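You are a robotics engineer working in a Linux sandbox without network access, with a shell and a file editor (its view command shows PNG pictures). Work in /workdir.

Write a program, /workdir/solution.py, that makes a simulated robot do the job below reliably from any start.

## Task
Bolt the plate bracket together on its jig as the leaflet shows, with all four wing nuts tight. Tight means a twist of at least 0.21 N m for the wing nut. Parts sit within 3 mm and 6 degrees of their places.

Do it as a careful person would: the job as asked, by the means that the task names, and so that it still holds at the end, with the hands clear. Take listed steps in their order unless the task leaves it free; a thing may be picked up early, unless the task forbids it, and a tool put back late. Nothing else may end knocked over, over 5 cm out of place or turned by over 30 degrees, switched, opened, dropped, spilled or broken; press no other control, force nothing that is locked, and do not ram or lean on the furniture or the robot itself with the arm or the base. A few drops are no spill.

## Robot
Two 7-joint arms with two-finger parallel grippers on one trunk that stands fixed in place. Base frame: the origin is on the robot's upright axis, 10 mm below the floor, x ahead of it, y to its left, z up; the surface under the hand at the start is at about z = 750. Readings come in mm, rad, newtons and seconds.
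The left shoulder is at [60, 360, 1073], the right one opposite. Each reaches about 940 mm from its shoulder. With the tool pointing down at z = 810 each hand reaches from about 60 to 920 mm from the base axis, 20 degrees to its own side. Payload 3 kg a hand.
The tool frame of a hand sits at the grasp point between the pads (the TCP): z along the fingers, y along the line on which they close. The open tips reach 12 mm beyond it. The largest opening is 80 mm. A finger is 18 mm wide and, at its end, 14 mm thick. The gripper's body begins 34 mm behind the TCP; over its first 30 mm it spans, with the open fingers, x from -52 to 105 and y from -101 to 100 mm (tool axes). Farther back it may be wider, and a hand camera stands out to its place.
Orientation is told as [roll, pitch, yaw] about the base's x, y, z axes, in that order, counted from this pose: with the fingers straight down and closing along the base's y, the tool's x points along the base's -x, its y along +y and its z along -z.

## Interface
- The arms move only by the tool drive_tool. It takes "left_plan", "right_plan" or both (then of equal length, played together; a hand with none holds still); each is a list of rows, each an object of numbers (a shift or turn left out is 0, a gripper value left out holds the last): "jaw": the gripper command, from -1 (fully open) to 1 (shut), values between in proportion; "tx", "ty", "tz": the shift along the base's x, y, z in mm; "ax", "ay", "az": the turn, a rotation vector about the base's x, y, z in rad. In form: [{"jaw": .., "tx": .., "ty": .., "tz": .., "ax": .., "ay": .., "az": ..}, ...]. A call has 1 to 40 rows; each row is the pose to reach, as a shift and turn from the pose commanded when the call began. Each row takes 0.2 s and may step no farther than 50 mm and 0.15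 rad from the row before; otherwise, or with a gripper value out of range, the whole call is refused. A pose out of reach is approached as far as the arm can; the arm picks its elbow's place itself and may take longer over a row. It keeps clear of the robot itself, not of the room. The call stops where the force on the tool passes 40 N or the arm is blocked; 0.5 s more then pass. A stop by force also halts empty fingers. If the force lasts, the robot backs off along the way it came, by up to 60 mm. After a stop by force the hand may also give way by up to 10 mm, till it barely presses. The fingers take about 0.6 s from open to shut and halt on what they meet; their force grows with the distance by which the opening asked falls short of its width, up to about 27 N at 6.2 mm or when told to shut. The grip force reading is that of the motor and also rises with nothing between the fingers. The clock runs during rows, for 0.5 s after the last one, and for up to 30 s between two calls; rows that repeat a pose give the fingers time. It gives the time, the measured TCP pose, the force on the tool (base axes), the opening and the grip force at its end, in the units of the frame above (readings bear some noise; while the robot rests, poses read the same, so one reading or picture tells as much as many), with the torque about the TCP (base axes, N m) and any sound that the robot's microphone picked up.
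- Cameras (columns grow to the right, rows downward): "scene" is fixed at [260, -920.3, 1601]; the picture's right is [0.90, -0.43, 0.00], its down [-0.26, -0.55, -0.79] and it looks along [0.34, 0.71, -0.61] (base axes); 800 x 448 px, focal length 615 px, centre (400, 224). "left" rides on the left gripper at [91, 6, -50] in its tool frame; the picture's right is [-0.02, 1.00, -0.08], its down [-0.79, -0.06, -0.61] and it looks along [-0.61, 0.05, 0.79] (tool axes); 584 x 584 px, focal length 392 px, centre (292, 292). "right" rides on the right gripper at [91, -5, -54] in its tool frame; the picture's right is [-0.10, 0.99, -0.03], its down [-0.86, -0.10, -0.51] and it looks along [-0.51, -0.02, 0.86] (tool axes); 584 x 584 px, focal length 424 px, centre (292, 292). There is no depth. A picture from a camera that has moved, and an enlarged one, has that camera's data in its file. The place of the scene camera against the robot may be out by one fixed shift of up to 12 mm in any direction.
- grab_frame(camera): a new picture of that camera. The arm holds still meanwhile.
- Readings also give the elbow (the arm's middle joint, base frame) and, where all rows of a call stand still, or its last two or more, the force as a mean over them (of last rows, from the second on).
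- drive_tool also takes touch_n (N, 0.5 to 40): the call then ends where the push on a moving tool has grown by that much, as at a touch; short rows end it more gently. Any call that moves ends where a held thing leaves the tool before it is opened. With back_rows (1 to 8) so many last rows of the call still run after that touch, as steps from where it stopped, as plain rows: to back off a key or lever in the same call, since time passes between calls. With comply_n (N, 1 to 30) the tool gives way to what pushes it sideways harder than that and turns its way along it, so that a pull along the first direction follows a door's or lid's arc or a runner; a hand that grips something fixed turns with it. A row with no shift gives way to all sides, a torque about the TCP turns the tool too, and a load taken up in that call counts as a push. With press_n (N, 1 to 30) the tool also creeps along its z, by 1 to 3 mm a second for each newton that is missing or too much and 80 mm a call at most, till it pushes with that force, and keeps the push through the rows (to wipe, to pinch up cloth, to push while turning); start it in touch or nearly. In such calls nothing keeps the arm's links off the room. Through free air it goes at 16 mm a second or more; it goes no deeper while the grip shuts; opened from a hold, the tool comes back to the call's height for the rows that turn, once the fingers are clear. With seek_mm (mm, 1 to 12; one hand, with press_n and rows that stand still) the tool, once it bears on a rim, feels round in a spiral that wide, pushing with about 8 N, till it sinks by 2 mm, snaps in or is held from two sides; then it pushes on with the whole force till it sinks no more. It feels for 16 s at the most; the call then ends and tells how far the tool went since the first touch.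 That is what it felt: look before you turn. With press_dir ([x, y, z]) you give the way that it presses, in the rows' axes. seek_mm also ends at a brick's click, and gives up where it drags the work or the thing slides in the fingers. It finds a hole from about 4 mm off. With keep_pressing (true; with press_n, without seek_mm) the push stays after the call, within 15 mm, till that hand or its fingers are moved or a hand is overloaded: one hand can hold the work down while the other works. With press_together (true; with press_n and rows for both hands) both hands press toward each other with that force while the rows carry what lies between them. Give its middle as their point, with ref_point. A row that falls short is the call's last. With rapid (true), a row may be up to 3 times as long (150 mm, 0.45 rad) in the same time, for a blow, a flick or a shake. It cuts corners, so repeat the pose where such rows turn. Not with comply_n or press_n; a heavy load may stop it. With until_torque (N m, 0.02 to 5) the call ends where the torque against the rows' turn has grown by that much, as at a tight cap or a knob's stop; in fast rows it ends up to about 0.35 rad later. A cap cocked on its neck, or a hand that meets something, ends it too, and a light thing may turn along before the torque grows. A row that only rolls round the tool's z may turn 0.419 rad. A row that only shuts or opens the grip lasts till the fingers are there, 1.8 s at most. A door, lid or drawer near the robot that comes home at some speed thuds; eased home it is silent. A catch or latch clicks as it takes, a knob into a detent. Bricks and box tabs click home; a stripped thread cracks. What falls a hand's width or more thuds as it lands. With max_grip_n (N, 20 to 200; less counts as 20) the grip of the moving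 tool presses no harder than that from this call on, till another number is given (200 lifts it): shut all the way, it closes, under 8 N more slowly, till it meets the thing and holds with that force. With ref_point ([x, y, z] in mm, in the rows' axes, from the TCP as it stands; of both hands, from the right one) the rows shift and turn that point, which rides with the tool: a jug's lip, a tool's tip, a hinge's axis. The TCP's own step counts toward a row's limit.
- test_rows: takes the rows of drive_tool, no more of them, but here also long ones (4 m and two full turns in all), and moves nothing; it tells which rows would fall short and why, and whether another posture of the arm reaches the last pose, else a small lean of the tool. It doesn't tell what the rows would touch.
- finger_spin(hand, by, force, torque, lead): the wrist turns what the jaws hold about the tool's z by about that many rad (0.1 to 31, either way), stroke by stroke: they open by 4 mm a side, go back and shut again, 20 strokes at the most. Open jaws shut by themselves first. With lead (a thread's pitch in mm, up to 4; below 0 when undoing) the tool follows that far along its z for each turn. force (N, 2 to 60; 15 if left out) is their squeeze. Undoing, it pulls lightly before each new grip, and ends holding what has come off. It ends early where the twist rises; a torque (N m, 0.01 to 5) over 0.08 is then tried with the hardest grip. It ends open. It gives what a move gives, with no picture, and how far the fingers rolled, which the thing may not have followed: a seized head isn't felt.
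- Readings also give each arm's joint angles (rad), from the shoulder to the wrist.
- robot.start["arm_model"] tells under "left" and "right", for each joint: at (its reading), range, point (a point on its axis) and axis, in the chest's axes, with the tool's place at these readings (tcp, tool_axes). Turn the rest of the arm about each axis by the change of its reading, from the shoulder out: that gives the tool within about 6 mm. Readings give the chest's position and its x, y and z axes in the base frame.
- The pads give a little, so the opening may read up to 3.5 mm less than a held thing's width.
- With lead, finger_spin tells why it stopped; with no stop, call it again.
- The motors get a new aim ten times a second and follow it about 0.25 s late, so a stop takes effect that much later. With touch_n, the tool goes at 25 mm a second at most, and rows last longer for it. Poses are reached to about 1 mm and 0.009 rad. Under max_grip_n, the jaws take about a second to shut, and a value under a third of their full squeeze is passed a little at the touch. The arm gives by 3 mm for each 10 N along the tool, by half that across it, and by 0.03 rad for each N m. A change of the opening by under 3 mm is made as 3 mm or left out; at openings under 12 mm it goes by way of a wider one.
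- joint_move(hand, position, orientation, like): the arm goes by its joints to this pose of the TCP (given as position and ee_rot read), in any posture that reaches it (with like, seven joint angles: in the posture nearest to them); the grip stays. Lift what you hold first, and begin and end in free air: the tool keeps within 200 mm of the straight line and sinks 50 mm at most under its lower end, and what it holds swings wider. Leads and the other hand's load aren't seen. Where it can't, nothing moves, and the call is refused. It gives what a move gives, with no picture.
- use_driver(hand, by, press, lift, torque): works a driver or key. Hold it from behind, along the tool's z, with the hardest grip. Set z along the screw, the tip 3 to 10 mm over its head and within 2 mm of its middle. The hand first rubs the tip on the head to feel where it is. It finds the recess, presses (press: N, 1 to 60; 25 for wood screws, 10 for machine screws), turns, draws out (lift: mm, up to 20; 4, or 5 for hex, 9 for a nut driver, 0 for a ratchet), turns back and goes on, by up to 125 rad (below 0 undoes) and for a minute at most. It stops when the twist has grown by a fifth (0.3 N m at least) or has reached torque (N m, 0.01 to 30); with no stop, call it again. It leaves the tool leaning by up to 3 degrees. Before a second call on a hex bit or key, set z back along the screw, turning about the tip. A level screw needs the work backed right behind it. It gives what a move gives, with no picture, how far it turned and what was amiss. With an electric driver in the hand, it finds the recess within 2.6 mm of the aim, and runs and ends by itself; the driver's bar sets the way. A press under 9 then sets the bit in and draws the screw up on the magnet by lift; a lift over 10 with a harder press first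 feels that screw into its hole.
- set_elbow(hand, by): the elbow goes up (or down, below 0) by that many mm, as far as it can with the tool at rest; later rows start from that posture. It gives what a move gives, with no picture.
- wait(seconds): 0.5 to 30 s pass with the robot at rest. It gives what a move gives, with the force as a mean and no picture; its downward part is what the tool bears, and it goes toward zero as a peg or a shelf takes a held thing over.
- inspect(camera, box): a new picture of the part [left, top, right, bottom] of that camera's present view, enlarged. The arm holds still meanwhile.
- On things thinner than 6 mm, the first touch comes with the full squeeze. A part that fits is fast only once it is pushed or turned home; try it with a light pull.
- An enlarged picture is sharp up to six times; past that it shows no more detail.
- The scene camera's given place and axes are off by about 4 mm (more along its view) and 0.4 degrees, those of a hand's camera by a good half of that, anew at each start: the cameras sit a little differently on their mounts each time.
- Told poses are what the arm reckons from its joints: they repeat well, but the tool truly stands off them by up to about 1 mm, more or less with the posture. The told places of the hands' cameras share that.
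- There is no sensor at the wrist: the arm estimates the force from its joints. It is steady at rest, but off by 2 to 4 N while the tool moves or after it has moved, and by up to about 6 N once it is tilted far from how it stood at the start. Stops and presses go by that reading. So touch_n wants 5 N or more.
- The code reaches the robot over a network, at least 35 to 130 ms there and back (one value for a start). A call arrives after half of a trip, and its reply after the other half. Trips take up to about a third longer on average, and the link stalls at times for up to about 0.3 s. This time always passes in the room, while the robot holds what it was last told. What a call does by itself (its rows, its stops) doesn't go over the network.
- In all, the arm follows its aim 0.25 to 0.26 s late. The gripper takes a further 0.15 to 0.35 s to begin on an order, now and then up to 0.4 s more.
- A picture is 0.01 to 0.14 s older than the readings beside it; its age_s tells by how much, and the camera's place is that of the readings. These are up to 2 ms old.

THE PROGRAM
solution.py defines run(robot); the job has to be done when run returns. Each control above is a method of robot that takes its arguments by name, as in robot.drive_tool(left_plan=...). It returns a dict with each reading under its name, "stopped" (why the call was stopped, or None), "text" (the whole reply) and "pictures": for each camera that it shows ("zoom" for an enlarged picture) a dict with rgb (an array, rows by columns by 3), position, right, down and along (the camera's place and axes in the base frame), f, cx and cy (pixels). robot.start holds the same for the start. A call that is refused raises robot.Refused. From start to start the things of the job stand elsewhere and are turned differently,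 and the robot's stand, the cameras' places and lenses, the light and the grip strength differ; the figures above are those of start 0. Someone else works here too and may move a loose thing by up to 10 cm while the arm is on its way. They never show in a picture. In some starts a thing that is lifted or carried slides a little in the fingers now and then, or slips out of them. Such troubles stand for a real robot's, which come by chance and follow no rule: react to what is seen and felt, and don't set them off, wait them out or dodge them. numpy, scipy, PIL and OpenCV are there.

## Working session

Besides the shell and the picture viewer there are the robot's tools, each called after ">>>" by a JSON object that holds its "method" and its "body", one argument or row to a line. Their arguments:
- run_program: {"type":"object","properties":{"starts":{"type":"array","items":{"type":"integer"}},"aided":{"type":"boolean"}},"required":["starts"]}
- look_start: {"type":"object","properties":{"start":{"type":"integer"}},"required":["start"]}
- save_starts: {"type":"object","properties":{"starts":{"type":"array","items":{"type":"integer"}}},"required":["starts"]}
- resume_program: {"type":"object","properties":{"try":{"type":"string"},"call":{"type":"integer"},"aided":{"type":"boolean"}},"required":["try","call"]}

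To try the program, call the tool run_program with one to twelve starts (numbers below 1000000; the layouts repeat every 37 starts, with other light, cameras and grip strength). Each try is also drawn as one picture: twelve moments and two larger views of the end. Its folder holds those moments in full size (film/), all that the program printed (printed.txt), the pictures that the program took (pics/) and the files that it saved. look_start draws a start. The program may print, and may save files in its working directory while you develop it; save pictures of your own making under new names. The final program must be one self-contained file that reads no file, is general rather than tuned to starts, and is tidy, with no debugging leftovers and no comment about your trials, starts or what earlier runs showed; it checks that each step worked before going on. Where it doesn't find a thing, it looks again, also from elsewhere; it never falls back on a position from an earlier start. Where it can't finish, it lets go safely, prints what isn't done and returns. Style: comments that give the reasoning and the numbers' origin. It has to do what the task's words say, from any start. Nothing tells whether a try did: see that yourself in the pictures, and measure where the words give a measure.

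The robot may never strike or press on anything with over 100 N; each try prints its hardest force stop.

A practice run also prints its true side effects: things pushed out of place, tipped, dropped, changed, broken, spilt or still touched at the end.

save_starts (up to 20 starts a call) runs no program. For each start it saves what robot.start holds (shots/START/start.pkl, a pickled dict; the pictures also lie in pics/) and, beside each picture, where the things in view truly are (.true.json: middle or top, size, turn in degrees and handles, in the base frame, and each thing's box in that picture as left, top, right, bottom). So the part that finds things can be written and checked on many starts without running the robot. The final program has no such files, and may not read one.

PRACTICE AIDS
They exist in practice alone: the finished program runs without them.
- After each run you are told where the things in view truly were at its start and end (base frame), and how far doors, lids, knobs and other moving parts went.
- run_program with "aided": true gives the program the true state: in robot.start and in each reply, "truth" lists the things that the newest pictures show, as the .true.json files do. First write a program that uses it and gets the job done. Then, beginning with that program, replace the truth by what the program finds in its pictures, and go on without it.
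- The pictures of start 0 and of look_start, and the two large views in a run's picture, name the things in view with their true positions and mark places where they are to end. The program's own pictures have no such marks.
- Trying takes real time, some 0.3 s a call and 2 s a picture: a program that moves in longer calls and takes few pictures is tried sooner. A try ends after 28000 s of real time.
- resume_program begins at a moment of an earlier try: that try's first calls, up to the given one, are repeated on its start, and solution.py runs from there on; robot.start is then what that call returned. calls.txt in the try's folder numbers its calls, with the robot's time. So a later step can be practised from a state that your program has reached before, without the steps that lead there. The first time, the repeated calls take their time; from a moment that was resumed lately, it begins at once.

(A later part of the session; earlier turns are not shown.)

```bash
cd /workdir && cat src/d_view.py src/e_arm.py
```

```text
# ---------------------------------------------------------------------------
# Seeing. Colours and light change and bright metal mirrors its surroundings,
# so things are found by their edges: those are crisp, while shadows and the
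# wood's grain are soft.
# ---------------------------------------------------------------------------

def crisp_gradients(image):
    """Colour gradients along columns and rows, less their smooth part."""
    band = cv2.GaussianBlur(image, (0, 0), 1.0) - cv2.GaussianBlur(image, (0, 0), 4.0)
    return cv2.Sobel(band, -1, 1, 0, scale=1 / 8), cv2.Sobel(band, -1, 0, 1, scale=1 / 8)


def sample(image, pixels):
    pixels = (pixels - 0.5).astype(np.float32)  # a pixel's middle is half a pixel in
    return cv2.remap(image, pixels[..., 0], pixels[..., 1], cv2.INTER_LINEAR, borderMode=cv2.BORDER_REPLICATE)


def camera_pose(picture):
    left, _, right = np.linalg.svd(np.c_[picture["right"], picture["down"], picture["along"]])
    pose = shift(picture["position"])
    pose[:3, :3] = left @ right
    return pose


class View:
    """A picture, its camera's pose and the (shape, pose) pairs known to block it."""

    def __init__(self, picture, correction=np.eye(4), screens=()):
        self.rgb = picture["rgb"]
        self.focal = picture["f"]
        self.centre = np.array([picture["cx"], picture["cy"]])
        self.pose = camera_pose(picture) @ correction
        self.screens = list(screens)

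    @property
    def eye(self):
        return self.pose[:3, 3]

    def gradients(self):
        """Scaled so that 1 is a faint edge: three times the picture's grain."""
        across, down = crisp_gradients(self.rgb.astype(np.float32))
        grain = np.percentile(np.sqrt((across ** 2 + down ** 2).sum(2))[::3, ::3], 40)
        return np.array([across, down]) / max(3 * grain, 0.8)

    def edge_pixels(self):
        """A mask of thin edges, and the direction across the edge at each pixel."""
        across, down = self.gradients
        xx, yy, xy = (across * across).sum(2), (down * down).sum(2), (across * down).sum(2)
        strength, angle = np.sqrt(xx + yy), np.arctan2(2 * xy, xx - yy) / 2
        thin = cv2.Canny(*[(100 * strength * part).astype(np.int16) for part in (np.cos(angle), np.sin(angle))],
                         100, 160, L2gradient=True)
        return (thin > 0) & (strength > 0.3 * cv2.dilate(strength, np.ones((15, 15), np.uint8))), angle

    @property
    def strong_edges(self):
        """Edges without the ragged rims of shadows, which are under 6 grey levels a pixel."""
        return self.edge_pixels[0] & (np.square(self.gradients).sum((0, 3)) > 2.5 ** 2)

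    def edge_distances(self):
        """For each of 12 directions, the distance (px) to the nearest edge that runs so."""
        edges, angle = self.edge_pixels
        return np.array([cv2.distanceTransform(
            (~(edges & (np.abs(wrap(angle - k * np.pi / 12, np.pi)) < 20 * DEG))).astype(np.uint8), cv2.DIST_L2, 3)
            for k in range(12)])

    def seen_from(self, frame):
        """The same picture, with its poses counted from another frame."""
        view = copy.copy(self)
        view.pose = inverse(frame) @ self.pose
        view.screens = [(shape, inverse(frame) @ pose) for shape, pose in self.screens]
        return view

    def project(self, points):
        local = apply(inverse(self.pose), points)
        return self.centre + self.focal * local[..., :2] / np.maximum(local[..., 2:], 1)

    def fill(self, mask, solids, pose):
        for solid in solids:
            outline = self.project(apply(pose, np.vstack(solid))).clip(-30000, 30000)
            cv2.fillConvexPoly(mask, cv2.convexHull(outline.astype(np.int32)), 1)

    def trace(self, mask, shape, pose, margin, value):
        """Mark the pixels within the margin (mm) of the shape's edges."""
        points = shape.edges(pose, self.eye)[0]
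        for point in points[self.frames(self.project(points))]:
            cv2.circle(mask, self.project(point).astype(int).tolist(), int(1 + margin / self.pixel_size(point)), value, -1)

    def frames(self, pixels):
        return np.all((pixels > 4) & (pixels < np.array(self.rgb.shape[1::-1]) - 4), -1)

    def shows(self, points):
        seen = self.frames(self.project(points))
        for shape, pose in self.screens:
            back = inverse(pose)
            seen[seen] = ~shape.hides(apply(back, points[seen]), apply(back, self.eye))
        return seen

    def edge_offsets(self, shape, pose, reach):
        """For each visible edge point of the shape: the direction across the edge
        and across the line of sight, and how far that way (mm, up to the reach)
        the picture has an edge; NaN where it has none."""
        points, tangents = shape.edges(pose, self.eye)
        seen = self.shows(points)
        points, tangents = points[seen], tangents[seen]
        if not len(points):
            return points, tangents, np.zeros(0)
        sideways = unit(np.cross(tangents, points - self.eye))
        pixels = self.project(points)
        along = unit(self.project(points + 0.1 * tangents) - pixels)
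        normals = along[:, ::-1] * (1, -1)
        scale = np.sum((self.project(points + 0.1 * sideways) - pixels) * normals, 1) / 0.1
        span = max(2.0, reach * np.median(np.abs(scale)))
        steps = np.arange(-np.ceil(span) - 1, np.ceil(span) + 2)
        lines = pixels[:, None] + steps[:, None] * normals[:, None]
        across, down = (sample(gradient, lines) for gradient in self.gradients)
        nx, ny = normals.T[:, :, None, None]
        strength = np.linalg.norm(across * nx + down * ny, axis=2)
        askew = np.linalg.norm(across * ny - down * nx, axis=2)[:, 1:-1]
        before, here, after = strength[:, :-2], strength[:, 1:-1], strength[:, 2:]
        # The filter rings: a strong edge has side lobes of a fifth of its height.
        crest = cv2.dilate(strength, np.ones((1, 13), np.uint8))[:, 1:-1]
        peak = (here >= before) & (here > after) & (here > 1) & (here > 1.5 * askew) & (here > 0.3 * crest)
        merit = peak * np.minimum(here, 4) ** 0.5 * np.exp(-(steps[1:-1] / span) ** 2)
        rows, best = np.arange(len(points)), merit.argmax(1)
        before, here, after = before[rows, best], here[rows, best], after[rows, best]
        found = steps[best + 1] + 0.5 * (before - after) / np.minimum(before - 2 * here + after, -1e-6)
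        return points, sideways, np.where(merit[rows, best] > 0, found / scale, np.nan)

    def on_level(self, pixels, z):
        """Where the lines of sight through the pixels meet a height."""
        flat = (np.asarray(pixels, float) - self.centre) / self.focal
        rays = np.concatenate([flat, np.ones_like(flat[..., :1])], -1) @ self.pose[:3, :3].T
        return self.eye + rays * (z - self.eye[2]) / np.minimum(rays[..., 2:], -1e-3)

    def likeness(self, shape, pose, shifts, slack):
        """For each shift of the pose, how near (0 to 1) the shape's edges come to the picture's."""
        points, tangents = shape.edges(pose, self.eye)
        seen = np.flatnonzero(self.shows(points))
        if len(seen) < 0.2 * len(points):
            return np.zeros(len(shifts))
        seen = seen[np.linspace(0, len(seen) - 1, 70).astype(int)]
        points = points[seen]
        along = self.project(points + 0.1 * tangents[seen]) - self.project(points)
        directions = np.round(np.arctan2(along[:, 0], -along[:, 1]) * 12 / np.pi).astype(int) % 12
        local = apply(inverse(self.pose), points).T[:, None] + (shifts @ self.pose[:3, :3]).T[..., None]
        columns, rows = (np.clip(self.centre[k] + self.focal * local[k] / local[2], 0,
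                                 self.rgb.shape[1 - k] - 1).astype(int) for k in (0, 1))
        gaps = self.edge_distances[directions, rows, columns] * self.pixel_size(pose[:3, 3]) / slack
        return np.mean(1 / (1 + gaps ** 2), 1)

    def pixel_size(self, point):
        return np.linalg.norm(point - self.eye) / self.focal

    def support(self, shape, pose):
        """The share of the shape's visible edges that the picture bears out."""
        slack = max(0.22, 0.9 * self.pixel_size(pose[:3, 3]))
        offsets = self.edge_offsets(shape, pose, slack)[2]
        return np.sum(np.abs(offsets) < slack) / max(len(offsets), 20)

    def stray_share(self, shape, pose):
        """The share of the picture's edges within the shape's outline that aren't the shape's."""
        inside = np.zeros(self.rgb.shape[:2], np.uint8)
        self.fill(inside, shape.solids, pose)
        stray = inside.copy()
        self.trace(stray, shape, pose, 1, 0)
        edges = self.strong_edges
        return stray[edges].sum() / max(1, cv2.dilate(inside, np.ones((5, 5), np.uint8))[edges].sum())


def edge_equations(view, shape, pose, reach):
    """Weighted equations for a small shift and turn of the shape about its middle."""
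    points, sideways, offsets = view.edge_offsets(shape, pose, reach)
    found = np.isfinite(offsets)
    points, sideways, offsets = points[found], sideways[found], offsets[found]
    noise = max(reach / 3, 0.5 * view.pixel_size(pose[:3, 3]))
    weights = 1 / np.sqrt(noise ** 2 + offsets ** 2) / 3  # neighbours' errors are alike: 9 count as one
    return points, sideways * weights[:, None], offsets * weights


def fit(views, shape, guess, doubt, reach=2.0):
    """Move the shape's edges onto the pictures' edges. The doubt is that of the guess:
    three shifts and three turns in the base's axes. Gives the pose and its support."""
    pose, moved = guess, np.zeros(6)
    stiffness = np.diag(1 / np.square(doubt))
    for width in np.repeat(np.geomspace(reach, 0.3, 4), 2):
        middle = apply(pose, shape.middle)
        normal, pull = stiffness.copy(), -stiffness @ moved
        for view in views:
            points, sideways, offsets = edge_equations(view, shape, pose, width)
            rows = np.c_[sideways, np.cross(points - middle, sideways)]
            normal += rows.T @ rows
            pull += rows.T @ offsets
        step = np.linalg.solve(normal, pull)
        moved += step
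        pose = shift(step[:3]) @ about(middle, turn(step[3:])) @ pose
    return pose, np.mean([view.support(shape, pose) for view in views])


def grid(reach, step, axes=(0, 1)):
    """Shifts that fill a square, along two of the axes."""
    line = np.arange(-int(reach / step), int(reach / step) + 1) * step
    shifts = np.zeros((len(line) ** 2, 3))
    shifts[:, axes] = list(itertools.product(line, line))
    return shifts


def search(views, shape, guesses, shifts, doubt, slack=1.0, tries=4):
    """The best fit among the guessed poses, each tried at all the shifts."""
    ranked = []
    for guess in guesses:
        likeness = sum(view.likeness(shape, guess, shifts, slack) for view in views)
        ranked.append((likeness.max(), shift(shifts[likeness.argmax()]) @ guess))
    ranked.sort(key=lambda entry: -entry[0])
    return max((fit(views, shape, guess, doubt, 1.5 * slack) for _, guess in ranked[:tries]),
               key=lambda result: result[1])


def tumble(views, shape, pose, doubt, spans):
    """Fit a part that may lean on something: try attitudes up to each span (rad) from the best one so far."""
    best = fit(views, shape, pose, doubt, 1)
    for span in spans:
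        while best[1] < 0.75:
            middle = apply(best[0], shape.middle)
            guesses = [about(middle, turn(angles)) @ best[0]
                       for angles in itertools.product(np.linspace(-span, span, 5), repeat=3)]
            slack = np.sqrt(span * shape.radius / 11)
            other = search(views, shape, guesses, slack * grid(4, 1), doubt, slack)
            if other[1] < best[1] + 0.03:
                break
            best = other
    return best


def calibrate(views, shape, sightings):
    """Find the error of a camera's told mount from one landmark's pose as each view has
    it: all lines of sight must meet in one point. Gives the correction and that point."""
    rays = [unit(apply(inverse(view.pose) @ pose, shape.corners.max(0) * UP)) for view, pose in zip(views, sightings)]
    point = np.mean([apply(pose, shape.corners.max(0) * UP) for pose in sightings], 0)

    def misfit(x):
        correction = shift(x[:3]) @ turn(x[3:6])
        misses = [np.cross(ray, apply(inverse(view.pose @ correction), x[6:])) for view, ray in zip(views, rays)]
        # Readings are steady to 0.1 mm; the mount is told to a few mm and 0.25 degrees.
        return np.r_[np.ravel(misses) / 0.15, x[:3] / 4, x[3:6] / 0.004]

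    result = least_squares(misfit, np.r_[np.zeros(6), point], loss="soft_l1", f_scale=2)
    return shift(result.x[:3]) @ turn(result.x[3:6]), result.x[6:], result.fun[:-6] * 0.15


# ---------------------------------------------------------------------------
# An arm and its hand. The hand's solids follow the robot's data sheet.
# ---------------------------------------------------------------------------

def skin(solids, spacing):
    """Points that cover the faces of four-sided solids."""
    points = []
    for low, high in solids:
        counts = [int(np.ceil(np.linalg.norm(corner - low[0]) / spacing)) + 1 for corner in (low[1], low[3], high[0])]
        shares = np.array(list(itertools.product(*[np.linspace(0, 1, count) for count in counts])))
        u, v, w = shares[((shares == 0) | (shares == 1)).any(1)].T[:, :, None]
        points.append(sum(share * (face[0] + u * (face[1] - face[0]) + v * (face[3] - face[0]))
                          for share, face in ((1 - w, low), (w, high))))
    return np.vstack(points)


FINGERTIP = 12.0  # beyond the TCP
PAD = 9.0  # half a finger's width
AIM_STEP = np.array([0.8] * 3 + [0.0087] * 3)  # the smallest shifts and turns that the arm makes
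FINGER = Shape([block((-PAD, PAD), (0, 14), (-6, FINGERTIP)),
                (oblong(11, 6, -36, 0, 0, 21), oblong(10, 4, -6, 0, 0, 11.5))], spacing=50)
FINGER_SKIN = np.vstack([skin(FINGER.solids[:1], 3), skin(FINGER.solids[1:], 5)])
BODY_SKIN = np.vstack([skin([block((-31, 31), (-101, 101), (-100, -34)),  # the gripper's body
                             block((-52, -31), (-18, 18), (-85, -40)),  # its plug
                             block((72, 113), (-26, 26), (-85, -48))], 8),  # the camera
                       skin([block((-48, 48), (-48, 48), (-250, -100))], 16)])  # the wrist


@functools.lru_cache(None)
def finger_skin(opening):
    points = FINGER_SKIN + (0, opening / 2, 0)
    return np.vstack([points, points * (-1, -1, 1)])


class Setback(Exception):
    """A step went wrong; it may work after another look."""


class Arm:
    def __init__(self, robot, side):
        self.robot, self.side = robot, side
        self.read(robot.start)
        self.aim = self.pose  # the commanded pose, which the rows count from
        model = robot.start["arm_model"][side]
        self.shoulder = np.add(model["point"][0], robot.start["chest position"])
        self.roll_range = np.sort(np.array(model["range"][6]) * (1 if side == "left" else -1))
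        self.wound_back = self.roll_range[1] - 0.8  # the roll from which nuts are turned
        self.easy_posture = model["at"]
        picture = robot.start["pictures"].get(side) or robot.grab_frame(camera=side)["pictures"][side]
        self.mount = inverse(self.pose) @ camera_pose(picture)
        self.focal, self.picture_size = picture["f"], len(picture["rgb"])
        self.correction = np.eye(4)  # of the camera's told mount
        self.stations = {}  # the sockets' poses as this arm's joints reckon them
        self.idle_torques = []  # readings about the vertical with nothing to resist
        self.load = self.grip = self.hold = None  # the part in the hand, how it was taken, its pose in the tool's frame

    def read(self, reply):
        self.pose = shift(reply[self.side + "_position"])
        self.pose[:3, :3] = Rotation.from_euler("xyz", reply[self.side + "_ee_rot"]).as_matrix() @ DOWN[:3, :3]
        self.force = np.array(reply[self.side + "_wrist_force"])
        self.torque = np.array(reply[self.side + "_torque"])
        self.width = reply[self.side + "_width"]
        self.joints = np.array(reply[self.side + "_joint angles"])
        return reply["stopped"]

    def bearing(self, point):
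        return heading(point - self.shoulder)

    def attitude(self, pose):
        """The tool's lean from the vertical (a rotation vector) and its roll about
        its own axis, counted from the arm's bearing as the last joint counts it."""
        lean = aligning(-UP, pose[:3, 2])
        roll = heading(-(inverse(lean) @ pose)[:3, 0]) - self.bearing(pose[:3, 3])
        return rotvec(lean), wrap(roll - self.roll_range.mean()) + self.roll_range.mean()

    def posed(self, point, lean=(0, 0, 0), roll=0.0):
        return shift(point) @ turn(lean) @ turn(0, 0, self.bearing(point) + roll) @ DOWN

    def strain(self, pose):
        """0 for a pose that the arm takes with ease, about 1 for each joint near its limit,
        infinite beyond. The wrist lies 207 mm behind the TCP and 88 mm beside the tool's
        axis; upper arm and forearm span 719 mm. Close by, the forearm hangs steeply,
        and the wrist can't bend the tool outward past it."""
        along = pose[:3, 2]
        span = pose[:3, 3] - 207 * along - self.shoulder
        stretch = np.linalg.norm(span - 88 * unit(span - (span @ along) * along))
        roll = self.attitude(pose)[1]
        spare_roll = min(roll - self.roll_range[0], self.roll_range[1] - roll)
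        outward = np.arcsin(along[:2] @ unit(span[:2]))
        if not 240 < stretch < 712 or spare_roll < 0.25 or outward > np.interp(stretch, (300, 700), (10, 50)) * DEG:
            return np.inf
        return np.interp(stretch, (240, 330, 670, 712), (1, 0, 0, 1)) + np.interp(spare_roll, (0.25, 0.8), (1, 0))

    def effort(self, pose):
        """The seconds that it takes to get to a pose."""
        return max(np.linalg.norm(pose[:3, 3] - self.aim[:3, 3]) / 200,
                   abs(self.attitude(pose)[1] - self.attitude(self.aim)[1]) / 0.7)

    def drive(self, poses, opening=None, stride=45.0, swing=0.14, rest=0, **options):
        """Go through the poses in rows of at most stride (mm) and swing (rad), then
        stand still for so many rows. Gives why the arm was stopped, or None."""
        path = [self.aim]
        for pose in poses:
            start = path[-1]
            way, angle = pose[:3, 3] - start[:3, 3], rotvec(pose @ inverse(start))
            count = int(max(1, np.ceil(np.linalg.norm(way) / stride), np.ceil(np.linalg.norm(angle) / swing)))
            path += [placed(turn(angle * share) @ start, start[:3, 3] + way * share)
                     for share in np.arange(1, count + 1) / count]
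        path = path[1:] + path[-1:] * rest
        for first in range(0, len(path), 40):
            part = path[first:first + 40]
            rows = [dict(zip(("tx", "ty", "tz", "ax", "ay", "az"),
                             np.r_[pose[:3, 3] - self.aim[:3, 3], rotvec(pose @ inverse(self.aim))].tolist()))
                    for pose in part]
            if opening is not None:
                rows[0]["jaw"] = float(1 - opening / 40)
            stopped = self.read(self.robot.drive_tool(**{self.side + "_plan": rows}, **options))
            self.aim = self.pose if stopped else part[-1]
            if stopped:
                return stopped
        return None

    def error(self, pose):
        return np.r_[pose[:3, 3] - self.pose[:3, 3], rotvec(pose @ inverse(self.pose))]

    def settle_at(self, pose):
        """Come as near to a pose in free air as the arm's steps allow; the aim keeps the correction."""
        stopped = self.drive([pose], stride=12, rest=2)
        miss = self.error(pose)[:3]
        if not stopped and np.abs(miss[:2]).max() > 0.6:
            stopped = self.drive([shift(miss * (np.abs(miss) > 0.6)) @ pose], rest=2)
        return stopped

    def spin(self, angle, sink=0.0, step=0.4, opening=None, **options):
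        """Roll about the tool's axis, clockwise as seen from above, and sink by so many mm meanwhile."""
        shares = np.linspace(0, 1, 2 + int(abs(angle) / step))[1:]
        poses = [shift(0, 0, -sink * share) @ self.aim @ turn(0, 0, angle * share) for share in shares]
        try:
            return self.drive(poses, opening, swing=0.41, rest=2, **options)
        except self.robot.Refused:  # only rows that the robot counts as pure rolls may be so long
            return self.drive(poses, opening, rest=2, **options)

    @property
    def twisted(self):
        """Near its base the arm may swing its shoulder half round, and then works at its joints' limits."""
        return np.abs(self.joints[[0, 2]]).max() > 1.8

    def untwist(self):
        orientation = Rotation.from_matrix((self.aim @ DOWN)[:3, :3]).as_euler("xyz")
        with contextlib.suppress(self.robot.Refused):
            self.read(self.robot.joint_move(hand=self.side, position=self.aim[:3, 3].tolist(),
                                            orientation=orientation.tolist(), like=self.easy_posture))

    def set_opening(self, opening):
        self.drive([self.aim], opening, rest=2)

    def outline(self):
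        """Points of the hand and its load, in the tool's frame."""
        load = [apply(self.hold, self.load.shape.corners)] if self.load else []
        return np.vstack([BODY_SKIN, finger_skin(round(self.width)), *load])

    def fingers(self):
        return [(FINGER, self.pose @ turn(0, 0, angle) @ shift(0, self.width / 2, 0)) for angle in (0, np.pi)]

    def look(self, points, margin):
        """An enlarged picture of the points with a margin (mm) round them."""
        local = apply(inverse(self.pose @ self.mount @ self.correction), np.atleast_2d(points))
        pixels = self.picture_size / 2 + self.focal * local[:, :2] / local[:, 2:]
        side = np.ptp(pixels, axis=0).max() + 2 * margin * self.focal / local[:, 2].min()
        side = int(np.clip(side, self.picture_size / 6, self.picture_size))  # sharp up to six times
        corner = np.clip((pixels.min(0) + pixels.max(0) - side) / 2, 0, self.picture_size - side).astype(int)
        reply = self.robot.inspect(camera=self.side, box=np.r_[corner, corner + side].tolist())
        return View(reply["pictures"]["zoom"], self.correction, self.fingers())
```

```bash
cd /workdir && cat src/f_bench.py src/g_plan.py
```

```text
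# ---------------------------------------------------------------------------
# What lies where on the bench.
# ---------------------------------------------------------------------------

SEEN = 0.55  # a part that is there has about 0.8 of its edges borne out; clutter gives up to 0.45


class Relief:
    """The height of the topmost thing over each square mm of the table."""

    SIZE = (1400, 2000)
    CORNER = np.array([0, -900])

    def __init__(self, table, things):
        self.heights = np.full(self.SIZE, table, np.float32)
        self.widened = {0: self.heights}
        for shape, pose in things:
            for solid, (normals, offsets) in zip(shape.solids, shape.planes):
                outline = apply(pose, np.vstack(solid))[:, :2] - self.CORNER
                low = np.floor(outline.min(0)).astype(int)
                mask = np.zeros(np.ceil(outline.max(0)).astype(int) - low + 1, np.uint8)
                cv2.fillConvexPoly(mask, cv2.convexHull(np.round(outline - low)[:, ::-1].astype(np.int32)), 1)
                cells = np.argwhere(mask) + low
                normals = normals @ pose[:3, :3].T
                upper = normals[:, 2] > 0.2
                normals, offsets = normals[upper], offsets[upper] + normals[upper] @ pose[:3, 3]
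                tops = ((offsets - (cells + self.CORNER) @ normals[:, :2].T) / normals[:, 2]).min(1)
                cells = tuple(np.clip(cells, 0, np.array(self.SIZE) - 1).T)
                self.heights[cells] = np.maximum(self.heights[cells], tops)

    def under(self, points, margin=0):
        """The greatest height within the margin (mm) of each point."""
        if margin not in self.widened:
            disc = cv2.getStructuringElement(cv2.MORPH_ELLIPSE, (2 * margin + 1,) * 2)
            self.widened[margin] = cv2.dilate(self.heights, disc)
        cells = (np.asarray(points)[..., :2] - self.CORNER + 0.5).astype(int)
        return self.widened[margin].take(cells @ (self.SIZE[1], 1), mode="clip")

    def clearance(self, points, margin):
        return np.min(points[:, 2] - self.under(points, margin))


class Bench:
    def __init__(self, board, leaflet_pose):
        self.board, self.level = board, board[2, 3]
        self.fixtures = [(JIG, board), (LEAFLET, leaflet_pose)] + [
            (shape, board @ pose) for shape, poses in ((PEG, PEGS), (WOOD_RING, WOOD_RINGS), (REST, RESTS))
            for pose in poses]
        self.loose, self.fitted = [], []
        self.bare = self.relief([])

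    def parts(self, without=None):
        return [part for part in self.loose + self.fitted if part is not without]

    def things(self, parts):
        return self.fixtures + [(part.shape, part.pose) for part in parts]

    def relief(self, parts):
        return Relief(self.level + TABLE, [(BOARD, self.board)] + self.things(parts))

    def ground(self, without=None):
        """The relief of all that a part may lie on."""
        return self.relief([part for part in self.parts(without) if part.kind in SHEETS])

    def missing(self, kinds):
        return [kind for kind in kinds if sum(part.kind is kind for part in self.parts()) < kind.count]

    def settle(self, part, pose):
        """Note a part's measured pose: either end up if both are alike, and on what
        bears it. Gives False if that pose lies sunk in the ground, and so can't be."""
        if part.kind not in (BOLT, NUT) and pose[2, 2] < 0:
            pose = pose @ about(part.shape.middle, turn(np.pi, 0, 0))
        gap = self.ground(part).clearance(apply(pose, part.shape.corners), 0)
        part.pose = shift(0, 0, -gap) @ pose if abs(gap) < 2 else pose
        return np.mean(apply(pose, part.shape.corners)[:, 2] < self.bare.under(apply(pose, part.shape.corners)) - 2) < 0.1

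    def add(self, part):
        """Note a newly seen part, unless a known one fills its place."""
        if all(np.linalg.norm(other.middle - part.middle) > 9 for other in self.parts() if other.kind is part.kind):
            self.settle(part, part.pose)
            self.loose.append(part)

    def clue(self, view, examined):
        """The most marked new place where the view has edges of no known thing that run
        in more than one direction (shadows of long things run in one), or None."""
        known = np.zeros(view.rgb.shape[:2], np.uint8)
        for shape, pose in [(BOARD, self.board)] + self.things(self.parts()) + view.screens:
            bears = shape in (BOARD, JIG, PLATE.shape, LINER.shape)  # something may lie on these
            view.fill(known, shape.solids[bears:], pose)
            if bears:
                view.trace(known, shape, pose, 0 if shape is BOARD else 2, 1)
        edges = view.strong_edges & (cv2.dilate(known, np.ones((11, 11), np.uint8)) == 0)
        on_table = apply(inverse(self.board), view.on_level(np.argwhere(edges)[:, ::-1], self.level + TABLE))
        edges[edges] = on_table[:, 0] > TABLE_EDGE + 3
        scale = 1 / view.pixel_size(view.on_level(np.array(edges.shape) / 2, self.level))
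        angle = view.edge_pixels[1]
        total, cosine, sine = (cv2.GaussianBlur((edges * weight).astype(np.float32), (0, 0), 7 * scale) * scale
                               for weight in (1, np.cos(2 * angle), np.sin(2 * angle)))
        crossing = total - np.hypot(cosine, sine)  # mm of edge for each square mm; a part has 0.06 or more
        crossing[crossing < 0.7 * cv2.dilate(crossing, np.ones((int(24 * scale),) * 2, np.uint8))] = 0
        for place in examined:
            cv2.circle(crossing, view.project(place).clip(-9999, 9999).astype(int).tolist(), int(17 * scale), 0, -1)
        return view.on_level(cv2.minMaxLoc(crossing)[3], self.level + 8) if crossing.max() > 0.025 else None

    def identify(self, view, place, kinds):
        """The small part that best explains the edges at a place, if any does."""
        heights = self.ground().under(place + grid(15, 5))
        levels, counts = np.unique(np.round(heights - self.level), return_counts=True)
        pixel, found = view.project(place), []
        for kind in kinds:
            guesses = []
            for level, rest in itertools.product(self.level + levels[np.argsort(-counts)[:3]], kind.rests):
                spot = view.on_level(pixel, level + apply(rest, kind.shape.middle)[2])
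                guesses.append(shift(spot[0], spot[1], level) @ rest)
            found.append(Part(kind, *search([view], kind.shape, guesses, grid(15, 1), (3, 3, 1, 0.1, 0.1, 0.2))))
        for spans in ((0.15,), (0.6, 0.15))[:len(levels)]:  # only at a step can a part lean far
            if not any(self.certain(view, part) for part in found):
                found += [Part(part.kind, *tumble([view], part.shape, part.pose, (3, 3, 1, 0.2, 0.2, 0.2), spans))
                          for part in found[:len(kinds)] if part.support > 0.3]
        # The label is as wide as a spacer, but no part has print on it.
        found = [part for part in found if part.support > SEEN and view.stray_share(part.shape, part.pose) < 0.35]
        return max(found, default=None,  # a washer's edges are a part of a spacer's: weigh by their length
                   key=lambda part: (part.support - 0.4) * len(part.shape.edges(part.pose, view.eye)[0]))

    @staticmethod
    def certain(view, part):
        """Whether one view is proof enough of a part."""
        return (part.support > 0.75 and part.kind.rests_level(part.pose)
                and view.stray_share(part.shape, part.pose) < 0.3)

    def identify_sheet(self, view, place):
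        """The best plate or liner within 200 mm of a place that isn't known yet, if any."""
        shifts = grid(200, 4)
        for other in self.parts():
            if other.kind in SHEETS:
                shifts = shifts[np.linalg.norm((place + shifts - other.middle)[:, :2], axis=1) > 45]
        doubt = (5, 5, 2, 0.03, 0.03, 0.1)
        for level in (REST_TOP, 0, 30):  # on its rests, on the board, or fallen across other things
            guesses = [shift(place[0], place[1], self.level + level) @ turn(0, 0, yaw * DEG)
                       for yaw in range(0, 180, 3)]
            pose, support = search([view], LINER.shape, guesses, shifts, doubt, 2.5)
            pose, support = tumble([view], LINER.shape, pose, (5, 5, 8, 0.2, 0.2, 0.1), (0.3, 0.1))
            slots = fit([view], SLOTS, pose @ shift(0, 0, 1), (1, 1, 1, 0.01, 0.01, 0.01))
            kind, pose = (PLATE, slots[0]) if slots[1] > 0.4 else (LINER, pose)
            part = Part(kind, *fit([view], kind.shape, pose, doubt, 3))
            if part.support > SEEN and all(np.linalg.norm(other.middle - part.middle) > 40
                                           for other in self.parts() if other.kind in SHEETS):
                return part
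        return None


# ---------------------------------------------------------------------------
# Choosing how to take a part and where to put it. Costs are 0 for what is
# easy and grow by about 1 with each thing that is close to failing.
# ---------------------------------------------------------------------------

FIT, STAND, SHIFT = "fit", "stand up", "shift"
PLAY = 4.0  # between each open finger and the part
Pinch = collections.namedtuple("Pinch", "ends bite leans uses")
Grip = collections.namedtuple("Grip", "cost arm tool width opening uses")
Move = collections.namedtuple("Move", "cost part grip use")


def pinches(part):
    """The ways to take a part: the two points that the pads meet, how far past them the
    fingertips should reach, the leans (degrees) about that line, and what it is good for."""
    kind, pose = part.kind, part.pose
    wide = (0, 6, -6, 13, -13, 22, -22, 32, -32)

    def across(z, width, direction):
        return apply(pose, (0, 0, z)) + np.outer((-0.5, 0.5), width * direction)

    if kind in SHEETS:
        return [Pinch(across(kind.height / 2, 56, pose[:3, 0]) + along * pose[:3, 1],
                      7 if kind is PLATE else 4, wide[:5], uses)
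                for along, uses in ((0, (FIT, SHIFT)), (25, (SHIFT,)), (-25, (SHIFT,)))]
    if kind is NUT:
        tips = across(11.8, 32.2, pose[:3, 0])
        if part.upright:
            return [Pinch(tips, 7, (0,), (FIT, SHIFT)), Pinch(tips, 7, wide[1:], (SHIFT,)),
                    Pinch(across(5, 13, pose[:3, 1]), 4, wide, (SHIFT,))]
        return [Pinch(tips, 14, (0, -5), (STAND,)), Pinch(across(8.2, 16.5, pose[:3, 2]), 6, wide, (SHIFT,))]
    if part.upright:
        z, width, bite = {BOLT: (32, 6, 7), SPACER: (10, 18, 6), WASHER: (0.8, 18, 3)}[kind]
        return [Pinch(across(z, width, yaw[:3, 0]), bite, wide, (FIT, SHIFT)) for yaw in YAWS[:12]]
    side = unit(np.cross(pose[:3, 2], UP))
    if kind is BOLT:
        return [Pinch(across(28, 6, side), 6, (-24, -28, -32), (STAND,))] + [
            Pinch(across(z, width, direction), 5, wide, (SHIFT,)) for z, width, direction
            in ((18, 6, side), (30, 6, side), (2, 11.5, side), (BOLT_LENGTH / 2, BOLT_LENGTH, pose[:3, 2]))]
    return [Pinch(across(8, 18, side), 7, wide, (STAND, SHIFT)), Pinch(across(8, 16, pose[:3, 2]), 5, wide, (SHIFT,))]


def crowding(relief, tool, fingers):
    """The cost of how near the hand comes to other things."""
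    gap = relief.clearance(apply(tool, BODY_SKIN), 6)
    if gap < 2:
        return np.inf
    return np.interp(gap, (2, 10), (1, 0)) + 0.4 * sum(relief.clearance(fingers, margin) < -1 for margin in (3, 6))


def within_reach(arm, tool):
    """The cost of a pose and the pose, leaned outward by the few degrees that the pads
    forgive if the arm can't take it otherwise."""
    for lean in range(8):
        axis = np.cross(unit((tool[:3, 3] - arm.shoulder) * (1, 1, 0)), UP)
        pose = about(tool[:3, 3], turn(axis * lean * DEG)) @ tool if lean else tool
        strain = arm.strain(pose)
        if np.isfinite(strain) or not 760 < np.linalg.norm((tool[:3, 3] - arm.shoulder)[:2]) < 960:
            break
    return strain + 0.5 * lean, pose


def grips(part, arms, relief, offsets):
    """The grips in which the arms can take a part, the best first. The offsets (mm)
    move the pads sideways, to get at a part that lies close against something."""
    found = []
    for pinch, flip, play in itertools.product(pinches(part), (1, -1), (PLAY, PLAY / 2)):
        line = flip * (pinch.ends[1] - pinch.ends[0])
        width = np.linalg.norm(line[:2])
        if abs(line[2]) > 0.7 * width:  # steeper than friction holds
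            continue
        opening = max(14, round(width + 2 * play))  # smaller openings can't be set directly
        sweep = np.vstack([finger_skin(round(width)), finger_skin(opening)])
        for lean, offset in itertools.product(pinch.leans, offsets):
            # On a leaning pad the low corner reaches deepest; what is stood up sticks out foot first.
            aside = 4 if lean < -15 else -4 if lean > 15 or pinch.uses == (STAND,) else 0
            tool = (shift(pinch.ends.mean(0)) @ turn(0, 0, heading(line) - np.pi / 2) @ turn(0, lean * DEG, 0)
                    @ DOWN @ shift(offset - (0 if part.upright else aside), 0, pinch.bite - FINGERTIP))
            # The fingertips may just touch what the part lies on.
            tool[2, 3] += max(0, -0.8 - relief.clearance(apply(tool, sweep), round(play / 2)))
            ends = apply(inverse(tool), pinch.ends)
            bite = min(FINGERTIP - ends[:, 2].max(), PAD - np.abs(ends[:, 0]).max())
            if bite < 0.7:
                continue
            cost = (crowding(relief, tool, apply(tool, sweep)) + np.interp(bite, (0.7, 3), (1.5, 0))
                    + (PLAY - play) / 2 + (abs(lean) / 20 if part.upright or STAND not in pinch.uses else 0)
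                    + sum(np.linalg.norm(tool - failed) < 3 and tool[:3, 0] @ failed[:3, 0] > 0.9
                          for failed in part.failed_grips))
            for arm in arms:
                strain, pose = within_reach(arm, tool)
                if np.isfinite(cost + strain):
                    uses = [use for use in pinch.uses if use == SHIFT or not offset]
                    found.append(Grip(cost + strain, arm, pose, width, opening, uses))
    return sorted(found, key=lambda grip: grip.cost)


class Planner:
    """Plans for one part, whose seat is a pose in the board's frame."""

    def __init__(self, bench, arms, part, seat):
        self.bench, self.arms, self.part, self.seat = bench, arms, part, seat
        self.relief = bench.relief(bench.parts(without=part))

    def spots(self):
        """Free places to set the part down, with costs, for an arm that can then fit it."""
        board, kind = self.bench.board, self.part.kind
        goal = apply(board, self.seat[:3, 3])
        fitter = min(self.arms, key=lambda arm: np.linalg.norm(goal - arm.shoulder))
        if kind is WASHER:  # on a rest its rim stands free for the fingers
            points, radii = [apply(board @ rest, (x, 0, REST_TOP)) for rest in RESTS for x in (-10, 10)], (12, 30)
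        elif kind in SHEETS:
            points, radii = apply(board, grid(380, 20) * (1, 1, 0)), (20, 100)
        else:
            points, radii = apply(board, grid(380, 20)), (22, 44)
        free = self.relief.heights < points[0][2] + 0.5
        if kind is not WASHER:
            free &= self.relief.heights > self.bench.level - 0.5
        room = cv2.distanceTransform(free.astype(np.uint8), cv2.DIST_L2, 3)
        spots = []
        for point in points:
            radius = room[tuple((point[:2] - Relief.CORNER).astype(int))]
            cost = np.interp(radius, radii, (2, 0), left=np.inf) + within_reach(fitter, fitter.posed(point))[0]
            if np.isfinite(cost):
                spots.append((cost + np.linalg.norm(point - (goal + self.part.middle) / 2) / 500, point))
        return sorted(spots, key=lambda spot: spot[0])

    def fittings(self, arm, hold):
        """Poses of the tool that bring the part onto its seat; a nut with the wrist wound back for a long turn."""
        kind, seat = self.part.kind, self.bench.board @ self.seat
        if kind is NUT:
            return [(0, seat @ turn(0, 0, arm.wound_back - arm.attitude(seat @ inverse(hold))[1]) @ inverse(hold))]
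        return [(0, seat @ yaw @ inverse(hold)) for yaw in YAWS[::24 // kind.fold]]

    def set_downs(self, arm, tool, hold, use):
        """Poses of the tool that set the part down: level as it was taken, or tipped about
        the fingers' line toward upright. The hand's body stops that tipping near 55 degrees;
        the part falls the rest of the way by itself, if it is well short of the angle at
        which it would topple back: 47 degrees for a nut or spacer, 18 for a bolt."""
        kind = self.part.kind
        tips = [(1, np.eye(4))]
        if self.part.upright:
            tips.append((0, aligning((tool @ hold)[:3, 2], UP)))
        if use == STAND:
            axis = (tool @ hold)[:3, 2] * np.sign(hold[0, 2])
            whole = np.arctan2(np.cross(axis, UP) @ tool[:3, 1], axis[2])
            most = (9 if kind is BOLT else 38) * DEG
            tips = [(3 * share ** 3, turn(tool[:3, 1] * (whole - share * most))) for share in np.linspace(0.4, 1, 7)]
        options = []
        for extra, tip in tips:
            for yaw in YAWS[::2]:
                pose = kind.resting(yaw @ tip @ tool @ hold)
                # Lying with its foot away from the robot, a part is easiest to stand up.
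                askew = 0 if use == STAND or self.part.upright else 1 + pose[0, 2]
                options.append((extra + askew, pose @ inverse(hold)))
        spots = [(cost, point) for cost, point in self.spots if np.linalg.norm((point - arm.shoulder)[:2]) < 810][:60]
        return ((cost + extra, shift(point + 0.5 * UP) @ pose) for (cost, point), (extra, pose)
                in sorted(itertools.product(spots, options), key=lambda pair: pair[0][0] + pair[1][0]))

    def release(self, grip, hold, use, bound=np.inf):
        """The cost and the tool's pose of the best place to let go, if it costs less than the bound."""
        if use == STAND and self.part.kind is not SPACER and hold[0, 2] < 0:
            return np.inf, None  # that would tip the camera into the board
        if use == FIT and self.seat[1, 3] not in grip.arm.stations and len(grip.arm.stations) < len(STATIONS):
            return np.inf, None
        sweep = np.vstack([finger_skin(round(grip.width)), finger_skin(round(grip.width + 2 * PLAY))])
        best = np.inf, None
        for cost, tool in self.fittings(grip.arm, hold) if use == FIT else self.set_downs(grip.arm, grip.tool, hold, use):
            if cost > min(bound, best[0]) - 0.1:
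                break
            strain, tool = within_reach(grip.arm, tool) if use == FIT else (grip.arm.strain(tool), tool)
            if cost + strain >= min(bound, best[0]):
                continue
            fall = max(0, 0.5 - self.relief.clearance(apply(tool, sweep), 1))
            if fall > 5:
                continue
            tool = shift(0, 0, fall) @ tool
            swing = abs(grip.arm.attitude(tool)[1] - grip.arm.attitude(grip.tool)[1])
            cost += strain + fall / 5 + swing / 20 + crowding(self.relief, tool, apply(tool, sweep))
            if cost < min(bound, best[0]):
                best = cost, tool
        return best

    def move(self, arms, uses=(FIT, STAND, SHIFT)):
        """The best next move with the part: the one that gets on with the job, unless
        setting it down at a better place first makes that much easier."""
        part, best = self.part, Move(np.inf, self.part, None, None)
        for offsets in ((0,), (-7, -4, 4, 7)):
            options = grips(part, arms, self.relief, offsets)
            for use, grip in itertools.product(uses, options):
                detour = 0 if use != SHIFT else 20 if part.staged else 3
                if use in grip.uses and detour + grip.cost < best.cost - 0.3:
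                    hold = inverse(grip.tool) @ part.pose
                    cost = detour + grip.cost + self.release(grip, hold, use, best.cost - detour - grip.cost)[0]
                    if cost < best.cost:
                        best = Move(cost, part, grip, use)
            if best.cost < 7:
                break
        return best
```

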